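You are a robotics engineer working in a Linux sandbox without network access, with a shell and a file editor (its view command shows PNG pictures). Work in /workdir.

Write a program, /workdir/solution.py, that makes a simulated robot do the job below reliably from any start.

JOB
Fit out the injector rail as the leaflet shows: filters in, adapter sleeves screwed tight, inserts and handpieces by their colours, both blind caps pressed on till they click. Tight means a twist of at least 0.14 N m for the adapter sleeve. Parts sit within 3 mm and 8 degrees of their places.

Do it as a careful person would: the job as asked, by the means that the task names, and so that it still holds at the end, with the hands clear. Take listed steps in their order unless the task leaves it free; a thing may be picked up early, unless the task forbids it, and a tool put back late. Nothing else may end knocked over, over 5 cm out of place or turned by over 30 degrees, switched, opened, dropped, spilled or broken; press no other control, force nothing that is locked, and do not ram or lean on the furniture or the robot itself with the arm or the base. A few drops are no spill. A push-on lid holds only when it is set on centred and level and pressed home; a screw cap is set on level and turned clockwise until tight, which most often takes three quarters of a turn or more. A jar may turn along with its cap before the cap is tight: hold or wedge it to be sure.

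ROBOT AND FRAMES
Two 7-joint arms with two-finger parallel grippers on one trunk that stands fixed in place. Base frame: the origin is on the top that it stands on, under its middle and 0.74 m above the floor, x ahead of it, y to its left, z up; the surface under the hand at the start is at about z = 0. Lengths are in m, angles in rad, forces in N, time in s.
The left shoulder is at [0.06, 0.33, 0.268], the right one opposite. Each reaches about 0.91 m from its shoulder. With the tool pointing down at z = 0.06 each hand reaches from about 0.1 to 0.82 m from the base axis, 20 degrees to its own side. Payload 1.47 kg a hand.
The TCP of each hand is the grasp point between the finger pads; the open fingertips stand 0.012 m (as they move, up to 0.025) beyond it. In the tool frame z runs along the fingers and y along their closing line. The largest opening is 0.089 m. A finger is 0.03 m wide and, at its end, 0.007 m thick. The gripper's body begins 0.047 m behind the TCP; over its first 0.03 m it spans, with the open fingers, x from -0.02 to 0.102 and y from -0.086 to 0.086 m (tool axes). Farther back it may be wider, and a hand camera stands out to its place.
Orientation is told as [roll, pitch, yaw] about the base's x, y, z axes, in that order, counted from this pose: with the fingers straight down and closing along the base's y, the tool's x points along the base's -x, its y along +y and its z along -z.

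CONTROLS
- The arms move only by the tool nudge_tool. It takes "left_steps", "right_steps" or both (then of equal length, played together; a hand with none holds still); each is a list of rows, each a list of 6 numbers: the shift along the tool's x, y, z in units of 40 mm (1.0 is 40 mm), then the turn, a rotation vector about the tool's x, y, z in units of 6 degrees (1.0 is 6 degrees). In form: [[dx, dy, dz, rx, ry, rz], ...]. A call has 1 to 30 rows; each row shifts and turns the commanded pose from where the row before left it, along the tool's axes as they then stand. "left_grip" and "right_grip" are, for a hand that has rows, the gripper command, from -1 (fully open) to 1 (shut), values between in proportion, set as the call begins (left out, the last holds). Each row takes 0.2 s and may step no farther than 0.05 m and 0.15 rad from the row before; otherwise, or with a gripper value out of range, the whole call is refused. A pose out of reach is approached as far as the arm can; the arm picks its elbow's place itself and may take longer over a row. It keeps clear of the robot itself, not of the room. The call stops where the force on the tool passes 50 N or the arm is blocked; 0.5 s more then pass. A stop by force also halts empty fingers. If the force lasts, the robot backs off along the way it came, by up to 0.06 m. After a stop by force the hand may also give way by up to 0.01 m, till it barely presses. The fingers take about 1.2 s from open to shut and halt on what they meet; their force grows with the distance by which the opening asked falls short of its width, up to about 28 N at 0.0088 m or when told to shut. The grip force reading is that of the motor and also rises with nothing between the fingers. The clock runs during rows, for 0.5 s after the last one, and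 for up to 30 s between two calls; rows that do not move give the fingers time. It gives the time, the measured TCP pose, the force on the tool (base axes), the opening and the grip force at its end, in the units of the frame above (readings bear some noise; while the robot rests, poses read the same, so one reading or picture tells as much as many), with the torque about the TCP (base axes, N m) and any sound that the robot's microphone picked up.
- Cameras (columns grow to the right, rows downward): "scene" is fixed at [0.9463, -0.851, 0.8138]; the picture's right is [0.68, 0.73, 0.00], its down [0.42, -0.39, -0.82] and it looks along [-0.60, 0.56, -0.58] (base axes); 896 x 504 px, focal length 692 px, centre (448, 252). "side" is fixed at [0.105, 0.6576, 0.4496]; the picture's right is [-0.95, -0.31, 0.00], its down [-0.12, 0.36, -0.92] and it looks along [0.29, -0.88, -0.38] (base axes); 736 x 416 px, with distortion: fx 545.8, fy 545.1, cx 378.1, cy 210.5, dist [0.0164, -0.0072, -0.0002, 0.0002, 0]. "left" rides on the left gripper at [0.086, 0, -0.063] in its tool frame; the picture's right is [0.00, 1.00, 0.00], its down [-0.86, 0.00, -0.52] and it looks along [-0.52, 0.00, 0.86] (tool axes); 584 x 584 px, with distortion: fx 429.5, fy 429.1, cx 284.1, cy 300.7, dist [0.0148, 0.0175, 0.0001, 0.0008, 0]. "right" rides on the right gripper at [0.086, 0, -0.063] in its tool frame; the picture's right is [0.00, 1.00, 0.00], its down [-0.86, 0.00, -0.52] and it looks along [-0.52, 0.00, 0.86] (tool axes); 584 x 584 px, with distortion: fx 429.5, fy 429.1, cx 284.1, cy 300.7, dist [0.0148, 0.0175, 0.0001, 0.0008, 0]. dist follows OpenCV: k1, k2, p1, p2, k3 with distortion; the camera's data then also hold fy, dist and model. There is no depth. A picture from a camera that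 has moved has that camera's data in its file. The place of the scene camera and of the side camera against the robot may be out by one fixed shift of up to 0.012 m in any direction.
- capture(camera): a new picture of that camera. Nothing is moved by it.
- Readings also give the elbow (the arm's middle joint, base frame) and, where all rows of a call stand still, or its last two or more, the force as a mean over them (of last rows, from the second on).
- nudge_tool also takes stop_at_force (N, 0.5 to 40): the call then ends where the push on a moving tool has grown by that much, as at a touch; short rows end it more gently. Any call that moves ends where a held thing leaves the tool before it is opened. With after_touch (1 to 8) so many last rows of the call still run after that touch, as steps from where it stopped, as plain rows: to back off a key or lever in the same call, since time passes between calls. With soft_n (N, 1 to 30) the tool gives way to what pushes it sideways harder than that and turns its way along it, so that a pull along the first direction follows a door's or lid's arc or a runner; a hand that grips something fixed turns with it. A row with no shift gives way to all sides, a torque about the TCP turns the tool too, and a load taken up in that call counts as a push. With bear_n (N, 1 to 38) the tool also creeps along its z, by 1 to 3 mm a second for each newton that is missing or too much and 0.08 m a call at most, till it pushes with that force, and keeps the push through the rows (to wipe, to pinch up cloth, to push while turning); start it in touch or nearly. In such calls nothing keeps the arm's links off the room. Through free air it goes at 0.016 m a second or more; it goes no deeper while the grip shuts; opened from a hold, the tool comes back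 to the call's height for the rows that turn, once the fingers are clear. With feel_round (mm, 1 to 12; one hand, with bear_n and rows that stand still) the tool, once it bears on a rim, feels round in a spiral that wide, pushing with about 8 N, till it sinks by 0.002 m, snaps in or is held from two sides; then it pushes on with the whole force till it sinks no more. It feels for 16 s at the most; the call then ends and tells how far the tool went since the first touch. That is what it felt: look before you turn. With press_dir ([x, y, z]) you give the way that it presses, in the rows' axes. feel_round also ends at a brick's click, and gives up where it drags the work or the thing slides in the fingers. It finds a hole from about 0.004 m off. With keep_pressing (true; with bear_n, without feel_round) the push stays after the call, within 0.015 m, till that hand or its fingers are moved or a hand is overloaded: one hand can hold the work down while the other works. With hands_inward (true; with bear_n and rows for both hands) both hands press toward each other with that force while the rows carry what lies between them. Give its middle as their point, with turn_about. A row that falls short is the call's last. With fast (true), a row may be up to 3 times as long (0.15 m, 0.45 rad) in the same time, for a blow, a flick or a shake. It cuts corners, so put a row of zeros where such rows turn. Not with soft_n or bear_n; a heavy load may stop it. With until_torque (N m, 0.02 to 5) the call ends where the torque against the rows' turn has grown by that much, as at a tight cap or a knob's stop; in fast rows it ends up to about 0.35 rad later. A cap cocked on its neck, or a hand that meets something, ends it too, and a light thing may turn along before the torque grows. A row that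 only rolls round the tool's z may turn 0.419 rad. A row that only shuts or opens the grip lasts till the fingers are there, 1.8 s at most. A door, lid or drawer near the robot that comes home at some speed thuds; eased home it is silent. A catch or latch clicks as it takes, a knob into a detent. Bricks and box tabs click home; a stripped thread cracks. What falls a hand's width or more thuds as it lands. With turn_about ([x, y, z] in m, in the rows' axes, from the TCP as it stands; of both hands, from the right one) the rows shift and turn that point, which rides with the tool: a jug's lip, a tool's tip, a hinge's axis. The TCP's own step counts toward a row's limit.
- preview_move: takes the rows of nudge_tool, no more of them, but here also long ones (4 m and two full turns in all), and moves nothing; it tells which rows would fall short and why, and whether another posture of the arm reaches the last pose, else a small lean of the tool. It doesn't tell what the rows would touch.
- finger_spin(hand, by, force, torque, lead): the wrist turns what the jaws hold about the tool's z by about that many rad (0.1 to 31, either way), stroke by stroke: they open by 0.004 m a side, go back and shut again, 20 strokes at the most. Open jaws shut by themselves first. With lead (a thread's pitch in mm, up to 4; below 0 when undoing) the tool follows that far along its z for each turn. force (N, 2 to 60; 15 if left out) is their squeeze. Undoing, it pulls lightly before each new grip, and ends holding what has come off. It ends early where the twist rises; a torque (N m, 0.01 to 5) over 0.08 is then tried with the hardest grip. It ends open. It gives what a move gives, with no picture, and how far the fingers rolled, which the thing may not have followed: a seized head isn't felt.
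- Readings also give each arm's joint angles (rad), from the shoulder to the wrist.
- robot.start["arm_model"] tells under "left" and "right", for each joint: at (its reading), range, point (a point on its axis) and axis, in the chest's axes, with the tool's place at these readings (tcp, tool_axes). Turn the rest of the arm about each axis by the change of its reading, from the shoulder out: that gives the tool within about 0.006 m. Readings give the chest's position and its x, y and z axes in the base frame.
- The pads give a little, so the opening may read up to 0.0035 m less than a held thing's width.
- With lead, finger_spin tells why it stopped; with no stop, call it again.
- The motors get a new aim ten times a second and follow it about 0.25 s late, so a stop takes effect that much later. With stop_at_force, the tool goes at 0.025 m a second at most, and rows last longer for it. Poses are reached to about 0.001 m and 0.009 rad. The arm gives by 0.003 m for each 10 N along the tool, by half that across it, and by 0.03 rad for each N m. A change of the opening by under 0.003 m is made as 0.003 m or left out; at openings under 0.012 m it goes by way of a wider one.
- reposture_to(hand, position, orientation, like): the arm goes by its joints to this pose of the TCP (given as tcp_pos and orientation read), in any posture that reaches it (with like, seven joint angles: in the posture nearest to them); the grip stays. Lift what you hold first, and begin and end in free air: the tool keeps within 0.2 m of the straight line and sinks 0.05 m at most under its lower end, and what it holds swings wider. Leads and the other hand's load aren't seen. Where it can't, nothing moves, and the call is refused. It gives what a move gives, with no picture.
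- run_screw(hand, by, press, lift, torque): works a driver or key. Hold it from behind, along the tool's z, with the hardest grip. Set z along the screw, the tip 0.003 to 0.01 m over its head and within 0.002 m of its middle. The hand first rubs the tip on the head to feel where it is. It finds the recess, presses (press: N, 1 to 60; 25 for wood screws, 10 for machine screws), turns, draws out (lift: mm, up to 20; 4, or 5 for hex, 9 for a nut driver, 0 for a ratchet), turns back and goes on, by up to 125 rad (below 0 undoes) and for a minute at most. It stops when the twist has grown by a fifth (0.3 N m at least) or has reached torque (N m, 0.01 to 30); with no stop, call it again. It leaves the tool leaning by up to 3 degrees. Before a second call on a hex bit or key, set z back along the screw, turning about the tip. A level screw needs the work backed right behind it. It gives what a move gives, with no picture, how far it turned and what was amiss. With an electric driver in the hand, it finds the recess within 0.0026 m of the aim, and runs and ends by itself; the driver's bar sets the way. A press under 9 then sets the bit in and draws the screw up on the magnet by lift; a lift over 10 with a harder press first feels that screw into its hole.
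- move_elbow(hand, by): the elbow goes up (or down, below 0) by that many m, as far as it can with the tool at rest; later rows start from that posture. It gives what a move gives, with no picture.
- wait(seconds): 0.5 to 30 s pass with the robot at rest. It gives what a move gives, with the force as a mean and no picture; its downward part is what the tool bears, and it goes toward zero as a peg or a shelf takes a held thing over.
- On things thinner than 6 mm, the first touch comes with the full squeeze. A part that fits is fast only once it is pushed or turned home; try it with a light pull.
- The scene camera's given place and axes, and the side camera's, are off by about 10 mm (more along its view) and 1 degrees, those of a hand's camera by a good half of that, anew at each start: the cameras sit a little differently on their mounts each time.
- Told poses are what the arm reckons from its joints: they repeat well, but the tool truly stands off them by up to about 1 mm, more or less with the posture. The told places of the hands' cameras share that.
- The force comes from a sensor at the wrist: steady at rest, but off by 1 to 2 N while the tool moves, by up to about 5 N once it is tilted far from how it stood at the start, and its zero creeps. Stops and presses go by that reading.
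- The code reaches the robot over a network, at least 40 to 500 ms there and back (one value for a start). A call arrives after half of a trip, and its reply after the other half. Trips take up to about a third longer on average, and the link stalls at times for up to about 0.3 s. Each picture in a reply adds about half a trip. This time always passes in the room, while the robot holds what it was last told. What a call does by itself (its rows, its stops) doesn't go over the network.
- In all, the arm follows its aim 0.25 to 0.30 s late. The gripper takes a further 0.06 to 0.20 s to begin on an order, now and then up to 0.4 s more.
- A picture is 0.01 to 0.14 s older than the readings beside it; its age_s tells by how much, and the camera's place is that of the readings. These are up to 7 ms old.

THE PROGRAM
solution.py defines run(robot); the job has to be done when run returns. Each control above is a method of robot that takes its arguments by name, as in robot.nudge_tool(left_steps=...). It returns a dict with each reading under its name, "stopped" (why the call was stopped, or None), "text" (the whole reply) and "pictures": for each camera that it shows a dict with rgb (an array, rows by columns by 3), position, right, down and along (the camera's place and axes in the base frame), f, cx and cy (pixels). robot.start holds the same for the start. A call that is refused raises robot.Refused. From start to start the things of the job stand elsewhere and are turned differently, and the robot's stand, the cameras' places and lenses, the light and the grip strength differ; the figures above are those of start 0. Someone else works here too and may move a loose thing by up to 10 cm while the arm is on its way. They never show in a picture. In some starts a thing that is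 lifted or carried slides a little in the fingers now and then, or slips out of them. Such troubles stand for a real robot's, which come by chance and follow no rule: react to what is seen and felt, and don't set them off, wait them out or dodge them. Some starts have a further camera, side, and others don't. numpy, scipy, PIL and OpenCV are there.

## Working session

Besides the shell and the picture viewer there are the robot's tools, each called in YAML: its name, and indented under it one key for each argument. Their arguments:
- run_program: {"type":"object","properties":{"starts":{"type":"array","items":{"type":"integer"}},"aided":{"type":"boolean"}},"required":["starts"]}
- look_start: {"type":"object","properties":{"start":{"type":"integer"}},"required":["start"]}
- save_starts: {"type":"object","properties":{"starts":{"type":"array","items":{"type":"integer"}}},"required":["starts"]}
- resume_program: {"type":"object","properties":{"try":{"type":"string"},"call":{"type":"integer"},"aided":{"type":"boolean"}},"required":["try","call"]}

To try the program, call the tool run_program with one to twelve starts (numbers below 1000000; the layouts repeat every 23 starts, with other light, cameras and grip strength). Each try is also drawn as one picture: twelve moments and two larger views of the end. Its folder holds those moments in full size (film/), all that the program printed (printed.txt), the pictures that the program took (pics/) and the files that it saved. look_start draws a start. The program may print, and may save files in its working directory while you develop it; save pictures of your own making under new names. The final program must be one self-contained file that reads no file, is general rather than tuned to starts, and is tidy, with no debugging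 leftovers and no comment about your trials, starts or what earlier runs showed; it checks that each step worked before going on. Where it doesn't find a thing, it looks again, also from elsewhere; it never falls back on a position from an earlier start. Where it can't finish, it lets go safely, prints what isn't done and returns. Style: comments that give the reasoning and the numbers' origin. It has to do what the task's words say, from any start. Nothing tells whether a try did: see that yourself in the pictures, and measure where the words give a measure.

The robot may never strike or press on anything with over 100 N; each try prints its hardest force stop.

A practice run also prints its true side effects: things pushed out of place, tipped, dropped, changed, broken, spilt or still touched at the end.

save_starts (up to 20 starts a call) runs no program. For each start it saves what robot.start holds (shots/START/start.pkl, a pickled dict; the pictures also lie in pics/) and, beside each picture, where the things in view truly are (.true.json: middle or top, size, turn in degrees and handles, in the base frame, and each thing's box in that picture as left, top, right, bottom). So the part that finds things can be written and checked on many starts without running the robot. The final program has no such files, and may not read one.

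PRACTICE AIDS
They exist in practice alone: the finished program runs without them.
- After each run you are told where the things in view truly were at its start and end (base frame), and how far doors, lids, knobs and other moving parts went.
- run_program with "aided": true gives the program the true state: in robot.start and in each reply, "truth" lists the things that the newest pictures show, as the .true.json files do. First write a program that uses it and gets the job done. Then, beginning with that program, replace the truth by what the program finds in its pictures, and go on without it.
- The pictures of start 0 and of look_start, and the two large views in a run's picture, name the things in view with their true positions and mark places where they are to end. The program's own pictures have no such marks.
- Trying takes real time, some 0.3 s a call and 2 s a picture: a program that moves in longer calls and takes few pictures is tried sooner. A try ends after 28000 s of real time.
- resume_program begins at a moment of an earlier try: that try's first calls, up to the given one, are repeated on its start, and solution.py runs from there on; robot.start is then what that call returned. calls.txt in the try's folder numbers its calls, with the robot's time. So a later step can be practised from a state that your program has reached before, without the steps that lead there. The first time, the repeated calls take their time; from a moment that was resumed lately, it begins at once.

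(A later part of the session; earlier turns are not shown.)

```bash
cd /workdir; cat > dev/cut.sh <<'E'
#!/bin/bash
# cut.sh run from to : compact view of the log between two call numbers
awk -v a=$2 -v b=$3 '$1 ~ /^[0-9]+$/ {n=$1} n>=a && n<=b' /workdir/runs/$1/out.txt | sed -E 's/ +/ /g; s/\[ /[/g; s/ \]/]/g; s/r\[[^]]*\]//g; s/(fit|work)\///g; s/stop_at_force/saf/' | cut -c1-${4:-230}
E
chmod +x dev/cut.sh; dev/cut.sh 011_start0 54 140
```

```text
54 look l pose-aim [0.4 0.4 -0.3] [3. -1. -2.]
 find_leaflet -> ([0.4728 -0.0879 0.] 0.2397) 0.4s
 plan ( (<filter [0.3941 0.0705 0.004] 0.79> <filter [0.3947 0.2023 0.004] 0.84> <filter [0.3945 0.1583 0.004] 0.89> <filter [0.3943 0.1143 0.004] 0.89>) 1 ()) -> (left <filter [0.3947 0.2023 0.004] 0.84> [0.3947 0.2023 0.0444] 1.
55 110s l pick/bring/reposture [0.3948 0.2024 0.3299] w 0.0885 0.1 F [-0.1 0.3 -0.2] q7 -1.5 
56 look l pose-aim [0.3 0. -0.] [-4. 3. 1.]
57 114s l pick/open_to {'left_grip': 0.42} [0.3949 0.2022 0.3299] w 0.0265 0.0 F [-0.1 0.1 -0.2] q7 -1.5 
58 116s l pick/go [0.3941 0.2025 0.0773] w 0.0265 0.0 F [-0.1 0.1 -0.3] q7 -1.6 
59 look l pose-aim [-0.4 0.5 -0.4] [0. -1. 2.]
 locate (view <filter [0.3947 0.202 0.004] 0.68> 0.0080) -> <filter [0.3946 0.2016 0.004] 0.79> 0.0s
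60 120s l pick/feel {'saf': 4.0} [0.3942 0.2018 0.0447] w 0.0265 0.1 F [-0.1 0.4 -0.1] q7 -1.6 
61 121s l pick/open_to {'left_grip': 1.0} [0.3941 0.2018 0.0446] w 0.0121 27.6 F [0.1 0.1 0.] q7 -1.6 
62 122s l pick/go [0.3947 0.2012 0.0573] w 0.0121 28.0 F [0.3 0.1 -0.2] q7 -1.6 
 pick ( left <filter [0.3947 0.2023 0.004] 0.84> [0.3947 0.2023 0.0444]) -> [0.0001 0. 0.0407] 2.1s
63 125s l carry/go [0.2642 -0.0489 0.1413] w 0.0121 27.5 F [0.3 0.3 -0.4] q7 -0.9 
 carry ( left filter [0.0001 0. 0.0407] [0.2649 -0.0489 0.1417]) -> None 0.0s
64 look l pose-aim [-0.4 -0. -0.4] [-1. 3. 2.]
 see_held (view <filter [0.2644 -0.0492 0.1006] 0.00>) -> <filter [0.2643 -0.0493 0.1002] 0.73> 0.1s
 seat_seen ( left view filter 1) -> [0.2644 -0.0497 0.034] 0.0s
65 127s l set_in/go [0.2638 -0.0494 0.0981] w 0.0121 27.9 F [-0.2 0. -0.6] q7 -0.8 
66 130s l set_in/feel {'saf': 4.0} [0.2642 -0.0498 0.0743] w 0.0121 27.7 F [0.1 0.1 0.3] q7 -0.8 stopped in row 8 (left hand): the force on the tool changed by as much as was asked; the commanded pose now lies on the row's line, a
 set_in ( left <filter [0.3947 0.2023 0.004] 0.84> [0.0001 0. 0.0407] 1) -> -0.0004 0.2s
67 132s l press {'bear_n': 5} [0.2644 -0.0499 0.0743] w 0.0121 28.0 F [-1.1 2.2 4.7] q7 -0.8 
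68 134s l let_go/open_to {'left_grip': 0.42} [0.2644 -0.0499 0.0742] w 0.0257 0.1 F [0. -0.1 -0.2] q7 -0.8 
69 135s l let_go [0.264 -0.05 0.122] w 0.0257 0.2 F [0.1 -0.2 0.] q7 -0.8 
70 look l pose-aim [0. 0.2 -0.3] [-1. -0. 1.]
 locate (view <filter [0.2644 -0.0497 0.034] 0.00> 0.0040) -> <filter [0.2644 -0.05 0.034] 0.84> 0.0s
 check ( left <filter [0.3947 0.2023 0.004] 0.84> 1) -> <filter [0.2644 -0.05 0.034] 0.84> 0.1s
 fit ( filter 1) -> True 3.3s
 plan ( (<filter [0.3941 0.0705 0.004] 0.79> <filter [0.3943 0.1143 0.004] 0.89> <filter [0.3945 0.158 0.004] 0.63>) 2 ()) -> (left <filter [0.3943 0.1143 0.004] 0.89> [0.3943 0.1143 0.0444] 1.3963) 0.6s
71 138s l pick/bring/rise [0.2646 -0.0498 0.3293] w 0.0257 0.0 F [0.3 0. -0.1] q7 -0.9 
72 140s l pick/bring/reposture [0.3945 0.1134 0.3303] w 0.0257 0.1 F [0. 0.1 -0.3] q7 -1.2 
73 look l pose-aim [0.1 -1. 0.2] [1. -0. 4.]
74 144s l pick/open_to {'left_grip': 0.42} [0.3947 0.1149 0.3299] w 0.0257 0.0 F [-0.2 -0.1 -0.3] q7 -1.2 
75 146s l pick/go [0.3939 0.1149 0.0778] w 0.0257 0.0 F [0. 0.1 0.2] q7 -1.2 
76 look l pose-aim [-0.2 0.7 -0.2] [-0. 0. 5.]
 locate (view <filter [0.3943 0.1143 0.004] 0.70> 0.0080) -> <filter [0.3946 0.1135 0.004] 0.81> 0.0s
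77 149s l pick/feel {'saf': 4.0} [0.3946 0.1132 0.0441] w 0.0257 0.1 F [0.2 0.2 -0.2] q7 -1.2 
78 151s l pick/open_to {'left_grip': 1.0} [0.3947 0.1131 0.0444] w 0.0121 27.8 F [0. 0. 0.] q7 -1.2 
79 152s l pick/go [0.3942 0.1131 0.0574] w 0.0121 28.2 F [0. -0.2 0.1] q7 -1.2 
 pick ( left <filter [0.3943 0.1143 0.004] 0.89> [0.3943 0.1143 0.0444]) -> [-0.0003 0. 0.0401] 2.0s
80 155s l carry/go [0.2641 -0.1092 0.1411] w 0.0121 28.1 F [0. 0. -0.3] q7 -0.6 
 carry ( left filter [-0.0003 0. 0.0401] [0.2647 -0.1093 0.1411]) -> None 0.0s
81 look l pose-aim [-0.4 0.4 -0.1] [2. -1. 5.]
 see_held (view <filter [0.2644 -0.1087 0.1009] 0.00>) -> <filter [0.2643 -0.1089 0.1002] 0.61> 0.1s
 seat_seen ( left view filter 2) -> [0.2645 -0.1095 0.034] 0.0s
82 157s l set_in/go [0.2646 -0.1103 0.0985] w 0.0121 27.9 F [0.2 -0.1 -0.2] q7 -0.5 
83 159s l set_in/feel {'saf': 4.0} [0.2647 -0.1103 0.0745] w 0.0121 28.4 F [-0.2 0. 0.3] q7 -0.5 stopped in row 8 (left hand): the force on the tool changed by as much as was asked; the commanded pose now lies on the row's line, a
 set_in ( left <filter [0.3943 0.1143 0.004] 0.89> [-0.0003 0. 0.0401] 2) -> 0.0004 0.2s
84 161s l press {'bear_n': 5} [0.2647 -0.1103 0.0745] w 0.0121 28.1 F [-0.4 1.7 5.4] q7 -0.5 
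85 163s l let_go/open_to {'left_grip': 0.42} [0.2647 -0.1102 0.0745] w 0.0261 0.0 F [0.2 -0.1 -0.1] q7 -0.5 
86 164s l let_go [0.2645 -0.1098 0.1207] w 0.0261 0.2 F [-0.2 0. -0.1] q7 -0.6 
87 look l pose-aim [0.1 -0.2 -0.3] [1. -1. 1.]
 locate (view <filter [0.2645 -0.1095 0.034] 0.00> 0.0040) -> <filter [0.2646 -0.1098 0.034] 0.82> 0.0s
 check ( left <filter [0.3943 0.1143 0.004] 0.89> 2) -> <filter [0.2646 -0.1098 0.034] 0.82> 0.1s
 fit ( filter 2) -> True 2.9s
 plan ( (<filter [0.1788 0.1214 0.004] 0.46> <filter [0.3942 0.0701 0.004] 0.51> <filter [0.3944 0.1583 0.004] 0.70>) 3 ()) -> (left <filter [0.3944 0.1583 0.004] 0.70> [0.3944 0.1583 0.0444] 1.3963) 0.7s
88 168s l pick/bring/rise [0.2653 -0.1095 0.3301] w 0.0261 0.0 F [-0.1 0.2 0.1] q7 -0.6 
89 169s l pick/bring/reposture [0.3942 0.1588 0.3304] w 0.0261 0.1 F [-0.2 0. -0.3] q7 -1.3 
90 look l pose-aim [-0.3 0.5 0.1] [6. -1. 4.]
91 172s l pick/open_to {'left_grip': 0.42} [0.3942 0.1586 0.3304] w 0.0261 0.1 F [0.1 0.1 -0.1] q7 -1.3 
92 175s l pick/go [0.3943 0.1587 0.0776] w 0.0261 0.1 F [-0.2 0.4 -0.6] q7 -1.3 
93 look l pose-aim [-0.4 -0. -0.4] [2. 0. 4.]
 locate (view <filter [0.3945 0.1584 0.004] 0.70> 0.0080) -> <filter [0.3944 0.1575 0.004] 0.74> 0.0s
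94 178s l pick/feel {'saf': 4.0} [0.3944 0.1575 0.044] w 0.0261 0.2 F [-0.1 0.2 0.1] q7 -1.3 
95 179s l pick/open_to {'left_grip': 1.0} [0.3944 0.1575 0.0441] w 0.0121 27.7 F [-0.1 0.1 0.1] q7 -1.3 
96 180s l pick/go [0.3944 0.1574 0.0581] w 0.0121 28.4 F [0. 0. 0.] q7 -1.3 
 pick ( left <filter [0.3944 0.1583 0.004] 0.70> [0.3944 0.1583 0.0444]) -> [-0. 0. 0.04] 2.0s
97 184s l carry/go [0.2643 -0.1692 0.1408] w 0.0121 27.9 F [0. 0.1 -0.2] q7 -0.5 
 carry ( left filter [-0. 0. 0.04] [0.2646 -0.1691 0.141]) -> None 0.0s
98 look l pose-aim [-0.3 0. -0.1] [4. -0. 4.]
 see_held (view <filter [0.2644 -0.1691 0.1009] 0.00>) -> <filter [0.2644 -0.1693 0.1003] 0.53> 0.1s
 seat_seen ( left view filter 3) -> [0.2643 -0.1694 0.034] 0.0s
99 186s l set_in/go [0.2645 -0.1693 0.0985] w 0.0121 27.8 F [-0.1 0. -0.5] q7 -0.5 
100 188s l set_in/feel {'saf': 4.0} [0.2649 -0.1698 0.074] w 0.0121 27.9 F [-0.1 0.4 0.8] q7 -0.5 stopped in row 7 (left hand): the force on the tool changed by as much as was asked; the commanded pose now lies on the row's line, 
 set_in ( left <filter [0.3944 0.1583 0.004] 0.70> [-0. 0. 0.04] 3) -> 0.0000 0.2s
101 190s l press {'bear_n': 5} [0.2648 -0.1698 0.074] w 0.0121 27.7 F [0.2 1.2 5.] q7 -0.5 
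102 192s l let_go/open_to {'left_grip': 0.42} [0.2647 -0.1696 0.0739] w 0.0261 0.0 F [0. 0. -0.2] q7 -0.5 
103 193s l let_go [0.2642 -0.1687 0.1195] w 0.0261 0.0 F [0.1 0. -0.3] q7 -0.5 
104 look l pose-aim [-0.3 -0.5 -0.1] [2. 2. 2.]
 locate (view <filter [0.2643 -0.1694 0.034] 0.00> 0.0040) -> <filter [0.2644 -0.1699 0.034] 0.82> 0.0s
 check ( left <filter [0.3944 0.1583 0.004] 0.70> 3) -> <filter [0.2644 -0.1699 0.034] 0.82> 0.1s
 fit ( filter 3) -> True 3.0s
 plan ( (<filter [0.1788 0.1214 0.004] 0.46> <filter [0.3941 0.0703 0.004] 0.48>) 4 ()) -> None 3.5s
 fit ( filter 4) -> False 3.5s
 plan ( (<sleeve [0.3593 0.3904 0.] 0.47> <sleeve [0.376 0.0685 0.] 0.47> <sleeve [0.1842 0.0275 0.] 0.57> <sleeve [0.3374 0.0942 0.] 0.58> <sleeve [0.2588 0.0658 0.] 0.60> <sleeve [0.1971 0.1146 0.] 0.47>) 1 ()) -> (left <sleeve 
105 200s l pick/bring/rise [0.2638 -0.1688 0.3297] w 0.0261 0.1 F [0.2 0.2 0.] q7 -0.5 
106 202s l pick/bring/reposture [0.1837 0.0277 0.3299] w 0.0261 0.1 F [0.1 -0.2 -0.2] q7 -1.3 
107 look l pose-aim [-0.4 0.2 -0.1] [2. -4. 1.]
108 207s l pick/open_to {'left_grip': -0.03} [0.1838 0.0272 0.3299] w 0.046 0.1 F [0. -0.2 -0.5] q7 -1.3 
109 209s l pick/go [0.1842 0.0278 0.0922] w 0.046 0.1 F [0. 0.2 -0.2] q7 -1.3 
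110 look l pose-aim [0. 0.1 -0.4] [2. -4. 1.]
 locate (view <sleeve [0.1838 0.0263 0.] 0.50> 0.0080) -> <sleeve [0.1841 0.0257 0.] 0.73> 0.0s
111 212s l pick/feel {'saf': 4.0} [0.1841 0.0261 0.0497] w 0.046 0.0 F [0. 0. 0.] q7 -1.3 
112 214s l pick/open_to {'left_grip': 1.0} [0.1841 0.0261 0.0498] w 0.0308 28.1 F [-0.1 0.2 0.] q7 -1.3 
113 215s l pick/go [0.184 0.0261 0.0547] w 0.0308 27.8 F [0. 0. -0.6] q7 -1.3 
 pick ( left <sleeve [0.1842 0.0275 0.] 0.57> [0.1842 0.0275 0.0506]) -> [0.0004 0. 0.0497] 3.1s
114 217s l carry/go [0.2653 -0.0491 0.1495] w 0.0308 27.3 F [0.1 0.1 -0.5] q7 -1.4 
 carry ( left sleeve [0.0004 0. 0.0497] [0.2647 -0.0494 0.1507]) -> None 0.0s
115 look l pose-aim [0. 0.5 -1.5] [-0. -1. 1.]
 see_held (view <sleeve [0.2644 -0.0492 0.0995] 0.00>) -> <sleeve [0.2647 -0.0489 0.0994] 0.59> 0.1s
 locate (view <filter [0.2644 -0.0497 0.034] 0.00> 0.0030) -> <filter [0.2643 -0.0493 0.034] 0.85> 0.0s
 seat_seen ( left view sleeve 1) -> [0.2644 -0.0497 0.0345] 0.0s
116 219s l set_in/go [0.2647 -0.0492 0.1066] w 0.0308 27.5 F [0. 0. -0.3] q7 -1.4 
117 221s l set_in/feel {'saf': 4.0} [0.2651 -0.0491 0.0883] w 0.0308 28.0 F [0.2 0. 0.6] q7 -1.4 stopped in row 7 (left hand): the force on the tool changed by as much as was asked; the commanded pose now lies on the row's line, a
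 set_in ( left <sleeve [0.1842 0.0275 0.] 0.57> [0.0004 0. 0.0497] 1) -> 0.0041 0.2s
118 223s l screw/press {'bear_n': 6} [0.2651 -0.0491 0.0883] w 0.0308 27.8 F [-0.7 2.1 4.7] q7 -1.4 
119 287s l screw {'by': 30.0, 'force': 15, 'torque': 0.22, 'lead': 1.5} [0.2652 -0.0496 0.0851] w 0.0472 0.0 F [0.3 0.1 -0.6] q7 -2.7 fingers rolled=17.104 strokes=6
120 289s l screw/press {'bear_n': 6} [0.2656 -0.0497 0.0692] w 0.0472 0.0 F [0.1 0.2 -0.4] q7 -2.7 
121 314s l screw {'by': 30.0, 'force': 15, 'torque': 0.22, 'lead': 1.5} [0.2646 -0.0494 0.0691] w 0.0472 0.1 F [0.3 0.1 -0.4] q7 -0.2 the twist at the wrist rose to the torque asked for fingers rolled=1.606 strokes=3
 screw ( left) -> None 0.1s
122 314s l let_go/open_to {'left_grip': -0.03} [0.2646 -0.0494 0.0691] w 0.0472 0.1 F [0.2 0.2 -0.8] q7 -0.2 
123 316s l let_go [0.2647 -0.0493 0.126] w 0.0472 0.1 F [0.3 -0.1 -0.4] q7 -0.3 
124 look l pose-aim [-0.2 -0.6 0.4] [1. 1. 1.]
 locate (view <sleeve [0.2644 -0.0497 0.0345] 0.00> 0.0040) -> <sleeve [0.265 -0.0507 0.0345] 0.57> 0.0s
 check ( left <sleeve [0.1842 0.0275 0.] 0.57> 1) -> <sleeve [0.265 -0.0507 0.0345] 0.57> 0.1s
 fit ( sleeve 1) -> True 4.8s
 plan ( (<sleeve [0.3593 0.3904 0.] 0.47> <sleeve [0.376 0.0685 0.] 0.47> <sleeve [0.2562 0.0657 0.] 0.48> <sleeve [0.1973 0.114 0.] 0.62> <sleeve [0.3384 0.0949 0.] 0.91>) 2 ()) -> (left <sleeve [0.3384 0.0949 0.] 0.91> [0.3384 0
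125 319s l pick/bring/rise [0.2663 -0.0481 0.3305] w 0.0472 0.0 F [0.2 0. -0.7] q7 -0.4 
126 321s l pick/bring/reposture [0.338 0.0957 0.3298] w 0.0472 0.0 F [0.1 0.1 -0.3] q7 -0.2 
127 look l pose-aim [-0.3 0.4 -0.4] [3. 1. 2.]
128 324s l pick/open_to {'left_grip': -0.03} [0.338 0.0952 0.3299] w 0.0472 0.0 F [0.2 0.1 -0.4] q7 -0.2 
129 326s l pick/go [0.3382 0.0952 0.0927] w 0.0472 0.1 F [0. 0.2 0.] q7 -0.2 
130 look l pose-aim [-0.5 0.1 -0.3] [2. 0. 4.]
 locate (view <sleeve [0.3383 0.0945 0.] 0.51> 0.0080) -> <sleeve [0.3374 0.0936 0.] 0.62> 0.0s
131 329s l pick/feel {'saf': 4.0} [0.3377 0.0935 0.0497] w 0.0472 0.1 F [0.3 0.1 -0.4] q7 -0.2 
132 331s l pick/open_to {'left_grip': 1.0} [0.3379 0.0934 0.0499] w 0.0316 27.8 F [0. 0.1 -0.3] q7 -0.2 
133 332s l pick/go [0.3373 0.0938 0.055] w 0.0316 28.4 F [0.4 -0.1 -0.9] q7 -0.2 
 pick ( left <sleeve [0.3384 0.0949 0.] 0.91> [0.3384 0.0949 0.0506]) -> [-0.0002 0. 0.0497] 2.0s
134 335s l carry/go [0.2646 -0.11 0.15] w 0.0316 28.3 F [0.2 -0.1 -0.9] q7 0.3 
 carry ( left sleeve [-0.0002 0. 0.0497] [0.2646 -0.1097 0.1507]) -> None 0.0s
135 look l pose-aim [0.4 -0.1 -0.7] [-2. 2. 3.]
 see_held (view <sleeve [0.2649 -0.1097 0.1003] 0.00>) -> <sleeve [0.2645 -0.1092 0.1003] 0.52> 0.1s
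 locate (view <filter [0.2645 -0.1095 0.034] 0.00> 0.0030) -> <filter [0.2648 -0.1097 0.034] 0.68> 0.0s
 seat_seen ( left view sleeve 2) -> [0.2645 -0.1095 0.0345] 0.0s
136 337s l set_in/go [0.265 -0.1091 0.1068] w 0.0316 28.5 F [0. 0. -0.9] q7 0.3 
137 339s l set_in/feel {'saf': 4.0} [0.2651 -0.1098 0.0884] w 0.0316 27.7 F [0.7 -0.2 0.2] q7 0.3 stopped in row 7 (left hand): the force on the tool changed by as much as was asked; the commanded pose now lies on the row's line, 
 set_in ( left <sleeve [0.3384 0.0949 0.] 0.91> [-0.0002 0. 0.0497] 2) -> 0.0042 0.2s
138 341s l screw/press {'bear_n': 6} [0.2651 -0.1098 0.0884] w 0.0316 27.8 F [-0.5 2.3 4.] q7 0.3 
139 414s l screw {'by': 30.0, 'force': 15, 'torque': 0.22, 'lead': 1.5} [0.2655 -0.1094 0.0838] w 0.0472 0.1 F [0.4 0.2 -0.4] q7 -1.7 the twist at the wrist rose to the torque asked for fingers rolled=18.483 strokes=8
 screw ( left) -> None 0.1s
140 416s l let_go/open_to {'left_grip': -0.03} [0.2655 -0.1094 0.0838] w 0.0472 0.1 F [0.2 0.1 -0.2] q7 -1.7 
```

```bash
cd /workdir && ls && wc -l src/* && cat src/a_head.py src/b_shapes.py src/c_view.py
```

```text
build.sh
dev
pics
runs
shots
solution.py
src
start0
tmp
tools_mont.py
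   70 src/a_head.py
  104 src/b_shapes.py
  142 src/c_view.py
  120 src/d_find.py
  144 src/e_calibrate.py
  177 src/f_arm.py
  111 src/g_bench.py
  344 src/h_job.py
 1212 total
"""Fits out the injector rail as its leaflet shows.

Everything is found with the two hand cameras. Each camera is first calibrated against its own
fingers, then the bench is surveyed from above, and the parts go on in the leaflet's order: filters,
sleeves, blind caps, inserts, handpieces. Each part is looked at again just before it is taken,
measured in the fingers, lowered by touch, and checked afterwards.

Lengths are in m, angles in rad, forces in N. A pose is a 4 x 4 matrix. A part's own frame has its
origin in the middle of its underside and z up along its axis.
"""
from dataclasses import dataclass
from functools import lru_cache
from itertools import combinations

import cv2
import numpy as np
from numpy.linalg import inv, norm
from scipy import ndimage
from scipy.optimize import least_squares
from scipy.spatial import ConvexHull
from scipy.spatial.transform import Rotation

UP = np.array([0.0, 0.0, 1.0])


def frame(shift=(0, 0, 0), turn=(0, 0, 0)):
    """The pose with this origin and this rotation vector."""
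    pose = np.eye(4)
    pose[:3, :3] = cv2.Rodrigues(np.array(turn, float))[0]
    pose[:3, 3] = shift
    return pose


def apply(pose, points):
    return np.asarray(points) @ pose[:3, :3].T + pose[:3, 3]


def circle(radius, z=0.0, count=40):
    angle = np.arange(count) * 2 * np.pi / count
    return np.c_[radius * np.cos(angle), radius * np.sin(angle), np.full(count, z)]


def grid(*axes):
    return np.stack(np.meshgrid(*axes, indexing="ij"), -1).reshape(-1, len(axes))


def raised(pose, height):
    return frame([0, 0, height]) @ pose


def apart(a, b):
    """The distance between two points as seen from above."""
    return norm(a[:2] - b[:2])


def turn_between(a, b):
    return Rotation.from_matrix(a[:3, :3].T @ b[:3, :3]).as_rotvec()


class Setback(Exception):
    """A step did not go as planned; the part is tried again from a fresh look."""


# The hand camera in the tool frame, as the robot's description gives it (tilted by 31.16 degrees).
CAMERA = frame([0.086, 0, -0.063], [0, -np.radians(31.16), 0]) @ frame(turn=[0, 0, np.pi / 2])


def tip_depth(width):
    """How far the fingertips stand beyond the TCP: 0.012 when open, on links 0.055 long."""
    return np.sqrt(0.055 ** 2 - (width / 2 - 0.009) ** 2) - 0.030


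# ---------------------------------------------------------------------------------------------
# What the things look like. All sizes were measured in close, calibrated hand-camera pictures.
# ---------------------------------------------------------------------------------------------

@dataclass(frozen=True)
class Kind:
    name: str
    radius: float
    height: float
    rest: float         # height of its underside where it waits (on the bench or in its holder)
    seat: float         # height of its underside once it is fitted
    mouth: float        # height of the rim that it goes into or onto
    slack: float        # first touch no higher than this above the seat: it is in, not on that rim
    reach: float        # how far above its underside the fingertips end when they take it
    body: tuple         # (radius, z) of the circles that make its silhouette
    rims: tuple = ()    # circles that show on its upper end
    belts: tuple = ()   # circles round its side, of which only the near half shows
    sunk: float = 0.0   # how deep it stands in its holder
    hold: float = 0.0   # the opening to ask for: 0 is a full squeeze; rubber is held 4 mm under its width

    @property
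    def opening(self):
        """Leaves 7 mm of air on either side."""
        return 2 * self.radius + 0.014


FILTER = Kind("filter", 0.006, 0.024, rest=0.004, seat=0.034, mouth=0.046, slack=0.004, reach=0.0155, sunk=0.008,
              body=((0.005, 0.0), (0.006, 0.0015), (0.006, 0.0225), (0.005, 0.024)), rims=((0.005, 0.024),))
SLEEVE = Kind("sleeve", 0.016, 0.043, rest=0.0, seat=0.0345, mouth=0.046, slack=0.007, reach=0.026,
              body=((0.016, 0.0), (0.016, 0.0418)), rims=((0.0133, 0.0412),))
CAP = Kind("cap", 0.014, 0.019, rest=0.0, seat=0.034, mouth=0.046, slack=0.009, reach=0.006, hold=0.024,
           body=((0.014, 0.0005), (0.014, 0.0184)))
INSERT = Kind("insert", 0.016, 0.026, rest=0.0, seat=0.063, mouth=0.0775, slack=0.006, reach=0.0165, hold=0.028,
              body=((0.0123, 0.0017), (0.0159, 0.0157), (0.0159, 0.0259)), rims=((0.01, 0.0246),))
HANDPIECE = Kind("handpiece", 0.0095, 0.119, rest=0.006, seat=0.066, mouth=0.089, slack=0.005, reach=0.052, sunk=0.024,
                 body=(), belts=((0.0095, 0.0), (0.0098, 0.0308), (0.0098, 0.0427)))

HUES = {"red": 0, "yellow": 47, "green": 138, "blue": 218}   # degrees, with the bench taken as grey
PORTS = np.array([[0, 0.06 * (2.5 - k), 0.0455] for k in range(6)])   # their rims, in the rail's frame


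@dataclass(eq=False)
class Part:
    kind: Kind
    colour: str     # a key of HUES, or "" for filters, sleeves and caps
    pose: np.ndarray
    score: float = 0.0

    @property
    def pos(self):
        return self.pose[:3, 3]

    def __str__(self):
        return f"{self.colour} {self.kind.name}".strip()


def strokes(lines, step):
    """Points and tangents along straight edges; the ends are left out, as corners are rounded."""
    points, tangents = [], []
    for a, b in np.array(lines, float):
        count = max(2, int(norm(b - a) / step))
        points.append(a + (b - a) * np.linspace(0.15, 0.85, count)[:, None])
        tangents.append(np.tile((b - a) / norm(b - a), (count, 1)))
    return np.vstack(points), np.vstack(tangents)


def finger_outline(width):
    """The fingers' edges that the hand camera sees against the bench, in the tool frame."""
    y, z = width / 2, tip_depth(width) - 0.0025
    lines = [[(0.016, y + 0.002, z), (0.016, y + 0.0069, z)],
             [(0.016, y + 0.0069, z), (0.016, y + 0.0069, z - 0.014)],
             [(0.0145, y, z + 0.0012), (-0.0145, y, z + 0.0012)],
             [(-0.0145, y, z + 0.0012), (-0.0145, y, z - 0.03)]]
    if width < 0.05:   # only then does the block on a finger's back stand out from behind it
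        lines += [[(0.0082, y + 0.0095, z - 0.0092), (0.0082, y + 0.0138, z - 0.0092)],
                  [(0.0082, y + 0.0138, z - 0.0092), (0.0082, y + 0.0138, z - 0.027)]]
    return strokes(np.concatenate([lines, np.multiply(lines, [1, -1, 1])]), 0.0015)


def part_outline(kind, eye):
    """Points and tangents of the edges that a camera at eye sees of a part; all in the part's frame."""
    along = np.cross(UP, circle(1.0))
    off_axis = norm(eye[:2])

    def sides(circles):
        """The two lines where the sight grazes each straight stretch between these circles."""
        return [strokes([[(r * np.cos(a), r * np.sin(a), z) for z in (low, high)]], 0.003)
                for (r, low), (upper_r, high) in zip(circles, circles[1:]) if abs(r - upper_r) < 0.0005 and off_axis > r
                for a in np.arctan2(eye[1], eye[0]) + np.arccos(r / off_axis) * np.array([-1, 1])]

    near = circle(1.0) @ eye > 0.25 * off_axis
    pieces = [(circle(r, z), along) for r, z in kind.rims if eye[2] > z + 0.3 * off_axis]
    pieces += [(circle(r, z)[near], along[near]) for r, z in kind.belts] + sides(kind.belts)
    if kind.body:
        points, tangents = map(np.vstack, zip(*[(circle(r, z), along) for r, z in kind.body], *sides(kind.body)))
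        # The silhouette is what lies on the convex hull as seen from the eye.
        seen = (points - eye) @ np.linalg.svd([eye])[2].T
        flat = seen[:, 1:] / seen[:, :1]
        faces = ConvexHull(flat).equations
        outer = (flat @ faces[:, :2].T + faces[:, 2]).max(1) > -1e-4
        pieces.append((points[outer], tangents[outer]))
    return tuple(map(np.vstack, zip(*pieces)))


# ---------------------------------------------------------------------------------------------
# Pictures
# ---------------------------------------------------------------------------------------------

def slopes(rgb, scale=1.0):
    """Edge direction as a doubled angle (cos, sin), near length 1 on any clear edge and near 0 elsewhere.

    Steel is brighter or darker than its background by turns, so only the direction is of use.
    Slopes under 0.03 of the bench's brightness per pixel are mostly grain.
    """
    dx, dy = cv2.Sobel(rgb, -1, 1, 0) * (scale / 8), cv2.Sobel(rgb, -1, 0, 1) * (scale / 8)
    xx, yy, xy = (dx * dx).mean(2), (dy * dy).mean(2), (dx * dy).mean(2)
    return np.dstack([xx - yy, 2 * xy]) / (xx + yy + 0.03 ** 2)[..., None]


class View:
    """A hand camera's picture, freed of distortion and colour cast, with the hand's pose and opening."""

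    def __init__(self, picture, hand, width, mount):
        self.hand, self.width = hand, width
        self.lens = np.array([[picture["f"], 0, picture["cx"]],
                              [0, picture.get("fy", picture["f"]), picture["cy"]], [0, 0, 1]], float)
        self.size = np.array(picture["rgb"].shape[1::-1])
        maps = cv2.initUndistortRectifyMap(self.lens, np.array(picture.get("dist", np.zeros(5)), float), None,
                                           self.lens, tuple(self.size.tolist()), cv2.CV_32FC1)
        rgb = cv2.remap(picture["rgb"].astype(np.float32), *maps, cv2.INTER_CUBIC, borderMode=cv2.BORDER_REPLICATE)
        # Above the fingers the picture is mostly grey bench, which sets the white and the unit of brightness.
        rgb = np.maximum(rgb, 1)
        self.rgb = rgb / np.median(rgb[:self.size[1] * 2 // 3].reshape(-1, 3), axis=0)
        smooth = cv2.GaussianBlur(self.rgb, (0, 0), 0.8)
        self.grey = smooth.mean(2)
        self.slopes = {blur: cv2.GaussianBlur(slopes(smooth), (0, 0), blur) for blur in (0.5, 1.5, 3)}
        hue, saturation, value = cv2.split(cv2.cvtColor(smooth, cv2.COLOR_RGB2HSV))
        self.vivid = (saturation > 0.38) & (saturation * value > 0.12)
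        self.colours = {name: self.vivid & (abs((hue - h + 180) % 360 - 180) < 22) for name, h in HUES.items()}
        self.set_mount(mount)

    def set_mount(self, mount):
        """Takes the camera's pose in the tool frame, and marks the pixels that the fingers leave clear."""
        self.pose = self.hand @ mount
        self.pos = self.pose[:3, 3]
        self.from_base, self.from_tool = inv(self.pose), inv(mount)
        y, z = self.width / 2, tip_depth(self.width)
        plate = grid([-0.016, 0.016], [y, y + 0.007], [z - 0.0015, -0.04])
        block = grid([-0.012, 0.011], [y, y + 0.016], [z - 0.011, -0.045])
        link = np.vstack([grid([-0.012, 0.016], [y, y + 0.022], [z - 0.035]), grid([0.016], [y, y + 0.055], [-0.045])])
        clear = np.ones(self.size[::-1], np.uint8)
        for corners in (plate, block, link):
            for side in (-1, 1):
                pixels = self.pixels(apply(self.from_tool, corners * [1, side, 1]))
                cv2.fillConvexPoly(clear, cv2.convexHull(pixels.astype(np.int32)), 0)
        self.clear = cv2.erode(clear, np.ones((5, 5)), borderValue=0) > 0

    def pixels(self, in_camera):
        scaled = in_camera @ self.lens.T
        return scaled[..., :2] / np.maximum(scaled[..., 2:], 1e-3)

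    def project(self, points):
        return self.pixels(apply(self.from_base, points))

    def rays(self, pixels):
        rays = np.c_[pixels, np.ones(len(pixels))] @ inv(self.lens).T @ self.pose[:3, :3].T
        return rays / norm(rays, axis=1, keepdims=True)

    def on_level(self, pixel, z):
        ray = self.rays([pixel])[0]
        return self.pos + ray * (z - self.pos[2]) / min(ray[2], -0.05)

    def sample(self, image, pixels):
        index = np.clip(np.rint(pixels), 0, self.size - 1).astype(int)
        return image[index[..., 1], index[..., 0]]

    def at(self, image, points):
        """The image's values at those of the points that are in clear sight."""
        pixels = self.project(points)
        return self.sample(image, pixels)[self.sample(self.clear, pixels)]

    def sees(self, points):
        return bool(np.all(self.sample(self.clear, self.project(points))))

    def trace(self, to_camera, points, tangents):
        """Pixels and pixel normals of an outline."""
        pixels = self.pixels(apply(to_camera, points))
        along = self.pixels(apply(to_camera, points + 1e-4 * tangents)) - pixels
        along /= norm(along, axis=1, keepdims=True) + 1e-12
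        return pixels, np.c_[-along[:, 1], along[:, 0]]

    def support(self, pixels, normals, blur):
        """How well the picture's edges run across these normals at these pixels, from -1 to 1."""
        doubled = np.c_[normals[:, 0] ** 2 - normals[:, 1] ** 2, 2 * normals[:, 0] * normals[:, 1]]
        return (self.sample(self.slopes[blur], pixels) * doubled).sum(-1)

    def edges(self, pixels, normals, reach):
        """The best edge within reach pixels across an outline: where it is, and whether it is clear."""
        steps = np.arange(-reach - 2, reach + 2.01, 0.5)
        across = pixels[:, None] + steps[:, None] * normals[:, None]
        along = (normals[:, ::-1] * [1, -1])[:, None]
        profile = np.mean([cv2.remap(self.rgb, (across + k * along).astype(np.float32), None, cv2.INTER_LINEAR,
                                     borderMode=cv2.BORDER_REPLICATE) for k in (-1.5, 0, 1.5)], axis=0)
        slope = np.sqrt((ndimage.gaussian_filter1d(2 * profile, 1.4, axis=1, order=1) ** 2).mean(2))
        before, here, after = slope[:, 3:-5], slope[:, 4:-4], slope[:, 5:-3]
        peaks = here * (here >= before) * (here >= after)
        best = np.arange(len(pixels)), np.argmax(peaks * np.exp(-0.5 * (steps[4:-4] / reach) ** 2), axis=1)
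        vertex = 0.5 * (before - after)[best] / ((before - 2 * here + after)[best] - 1e-9)
        offset = steps[4:-4][best[1]] + 0.5 * np.clip(vertex, -1, 1)
        inside = ((pixels > 4) & (pixels < self.size - 5)).all(1)
        return pixels + offset[:, None] * normals, inside & (peaks[best] > 0.025)

    def rings(self, z, inner, outer, least, centre=None, span=0.36):
        """Level rings at height z with edges between two radii, as (strength, middle), strongest first."""
        pixel = (self.pos[2] - z) / self.lens[0, 0]
        cell = max(0.0004, 0.75 * pixel)
        centre = self.on_level(self.size / 2, z) if centre is None else centre
        corner, count = centre[:2] - span, int(2 * span / cell) + 1
        to_picture = self.lens @ self.from_base[:3] @ [[cell, 0, corner[0]], [0, cell, corner[1]], [0, 0, z], [0, 0, 1]]
        plan = cv2.warpPerspective(self.rgb, to_picture, (count, count), borderMode=cv2.BORDER_REPLICATE,
                                   flags=cv2.INTER_LINEAR | cv2.WARP_INVERSE_MAP)
        cos, sin = cv2.split(slopes(cv2.GaussianBlur(plan, (0, 0), 0.5 * pixel / cell), pixel / cell))
        half = int(outer / cell) + 2
        y, x = np.mgrid[-half:half + 1, -half:half + 1]
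        r, doubled = np.hypot(x, y), 2 * np.arctan2(y, x)
        weight = np.clip(r - inner / cell + 0.5, 0, 1) * np.clip(outer / cell - r + 0.5, 0, 1)
        weight /= weight.sum()
        match = cv2.filter2D(cos, -1, weight * np.cos(doubled)) + cv2.filter2D(sin, -1, weight * np.sin(doubled))
        found = []
        for i, j in np.argwhere(((match >= cv2.dilate(match, np.ones((half, half)))) & (match > least))[3:-3, 3:-3]):
            patch = match[i:i + 7, j:j + 7]
            row, column = ndimage.center_of_mass(np.maximum(patch - 0.85 * patch[3, 3], 0))
            middle = np.r_[corner + cell * np.array([j + column, i + row]), z]
            if len(self.at(self.clear, middle + circle(outer))) > 32:
                found.append((float(patch[3, 3]), middle))
        return sorted(found, key=lambda ring: -ring[0])

    def blobs(self, mask, z, smallest, largest):
        """Middles, taken at height z, of the mask's patches whose area lies between two sizes (m^2)."""
        _, _, stats, middles = cv2.connectedComponentsWithStats((mask & self.clear).astype(np.uint8))
        for area, middle in zip(stats[1:, cv2.CC_STAT_AREA], middles[1:]):
            point = self.on_level(middle, z)
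            if smallest < area * (apply(self.from_base, point)[2] / self.lens[0, 0]) ** 2 < largest:
                yield point
```

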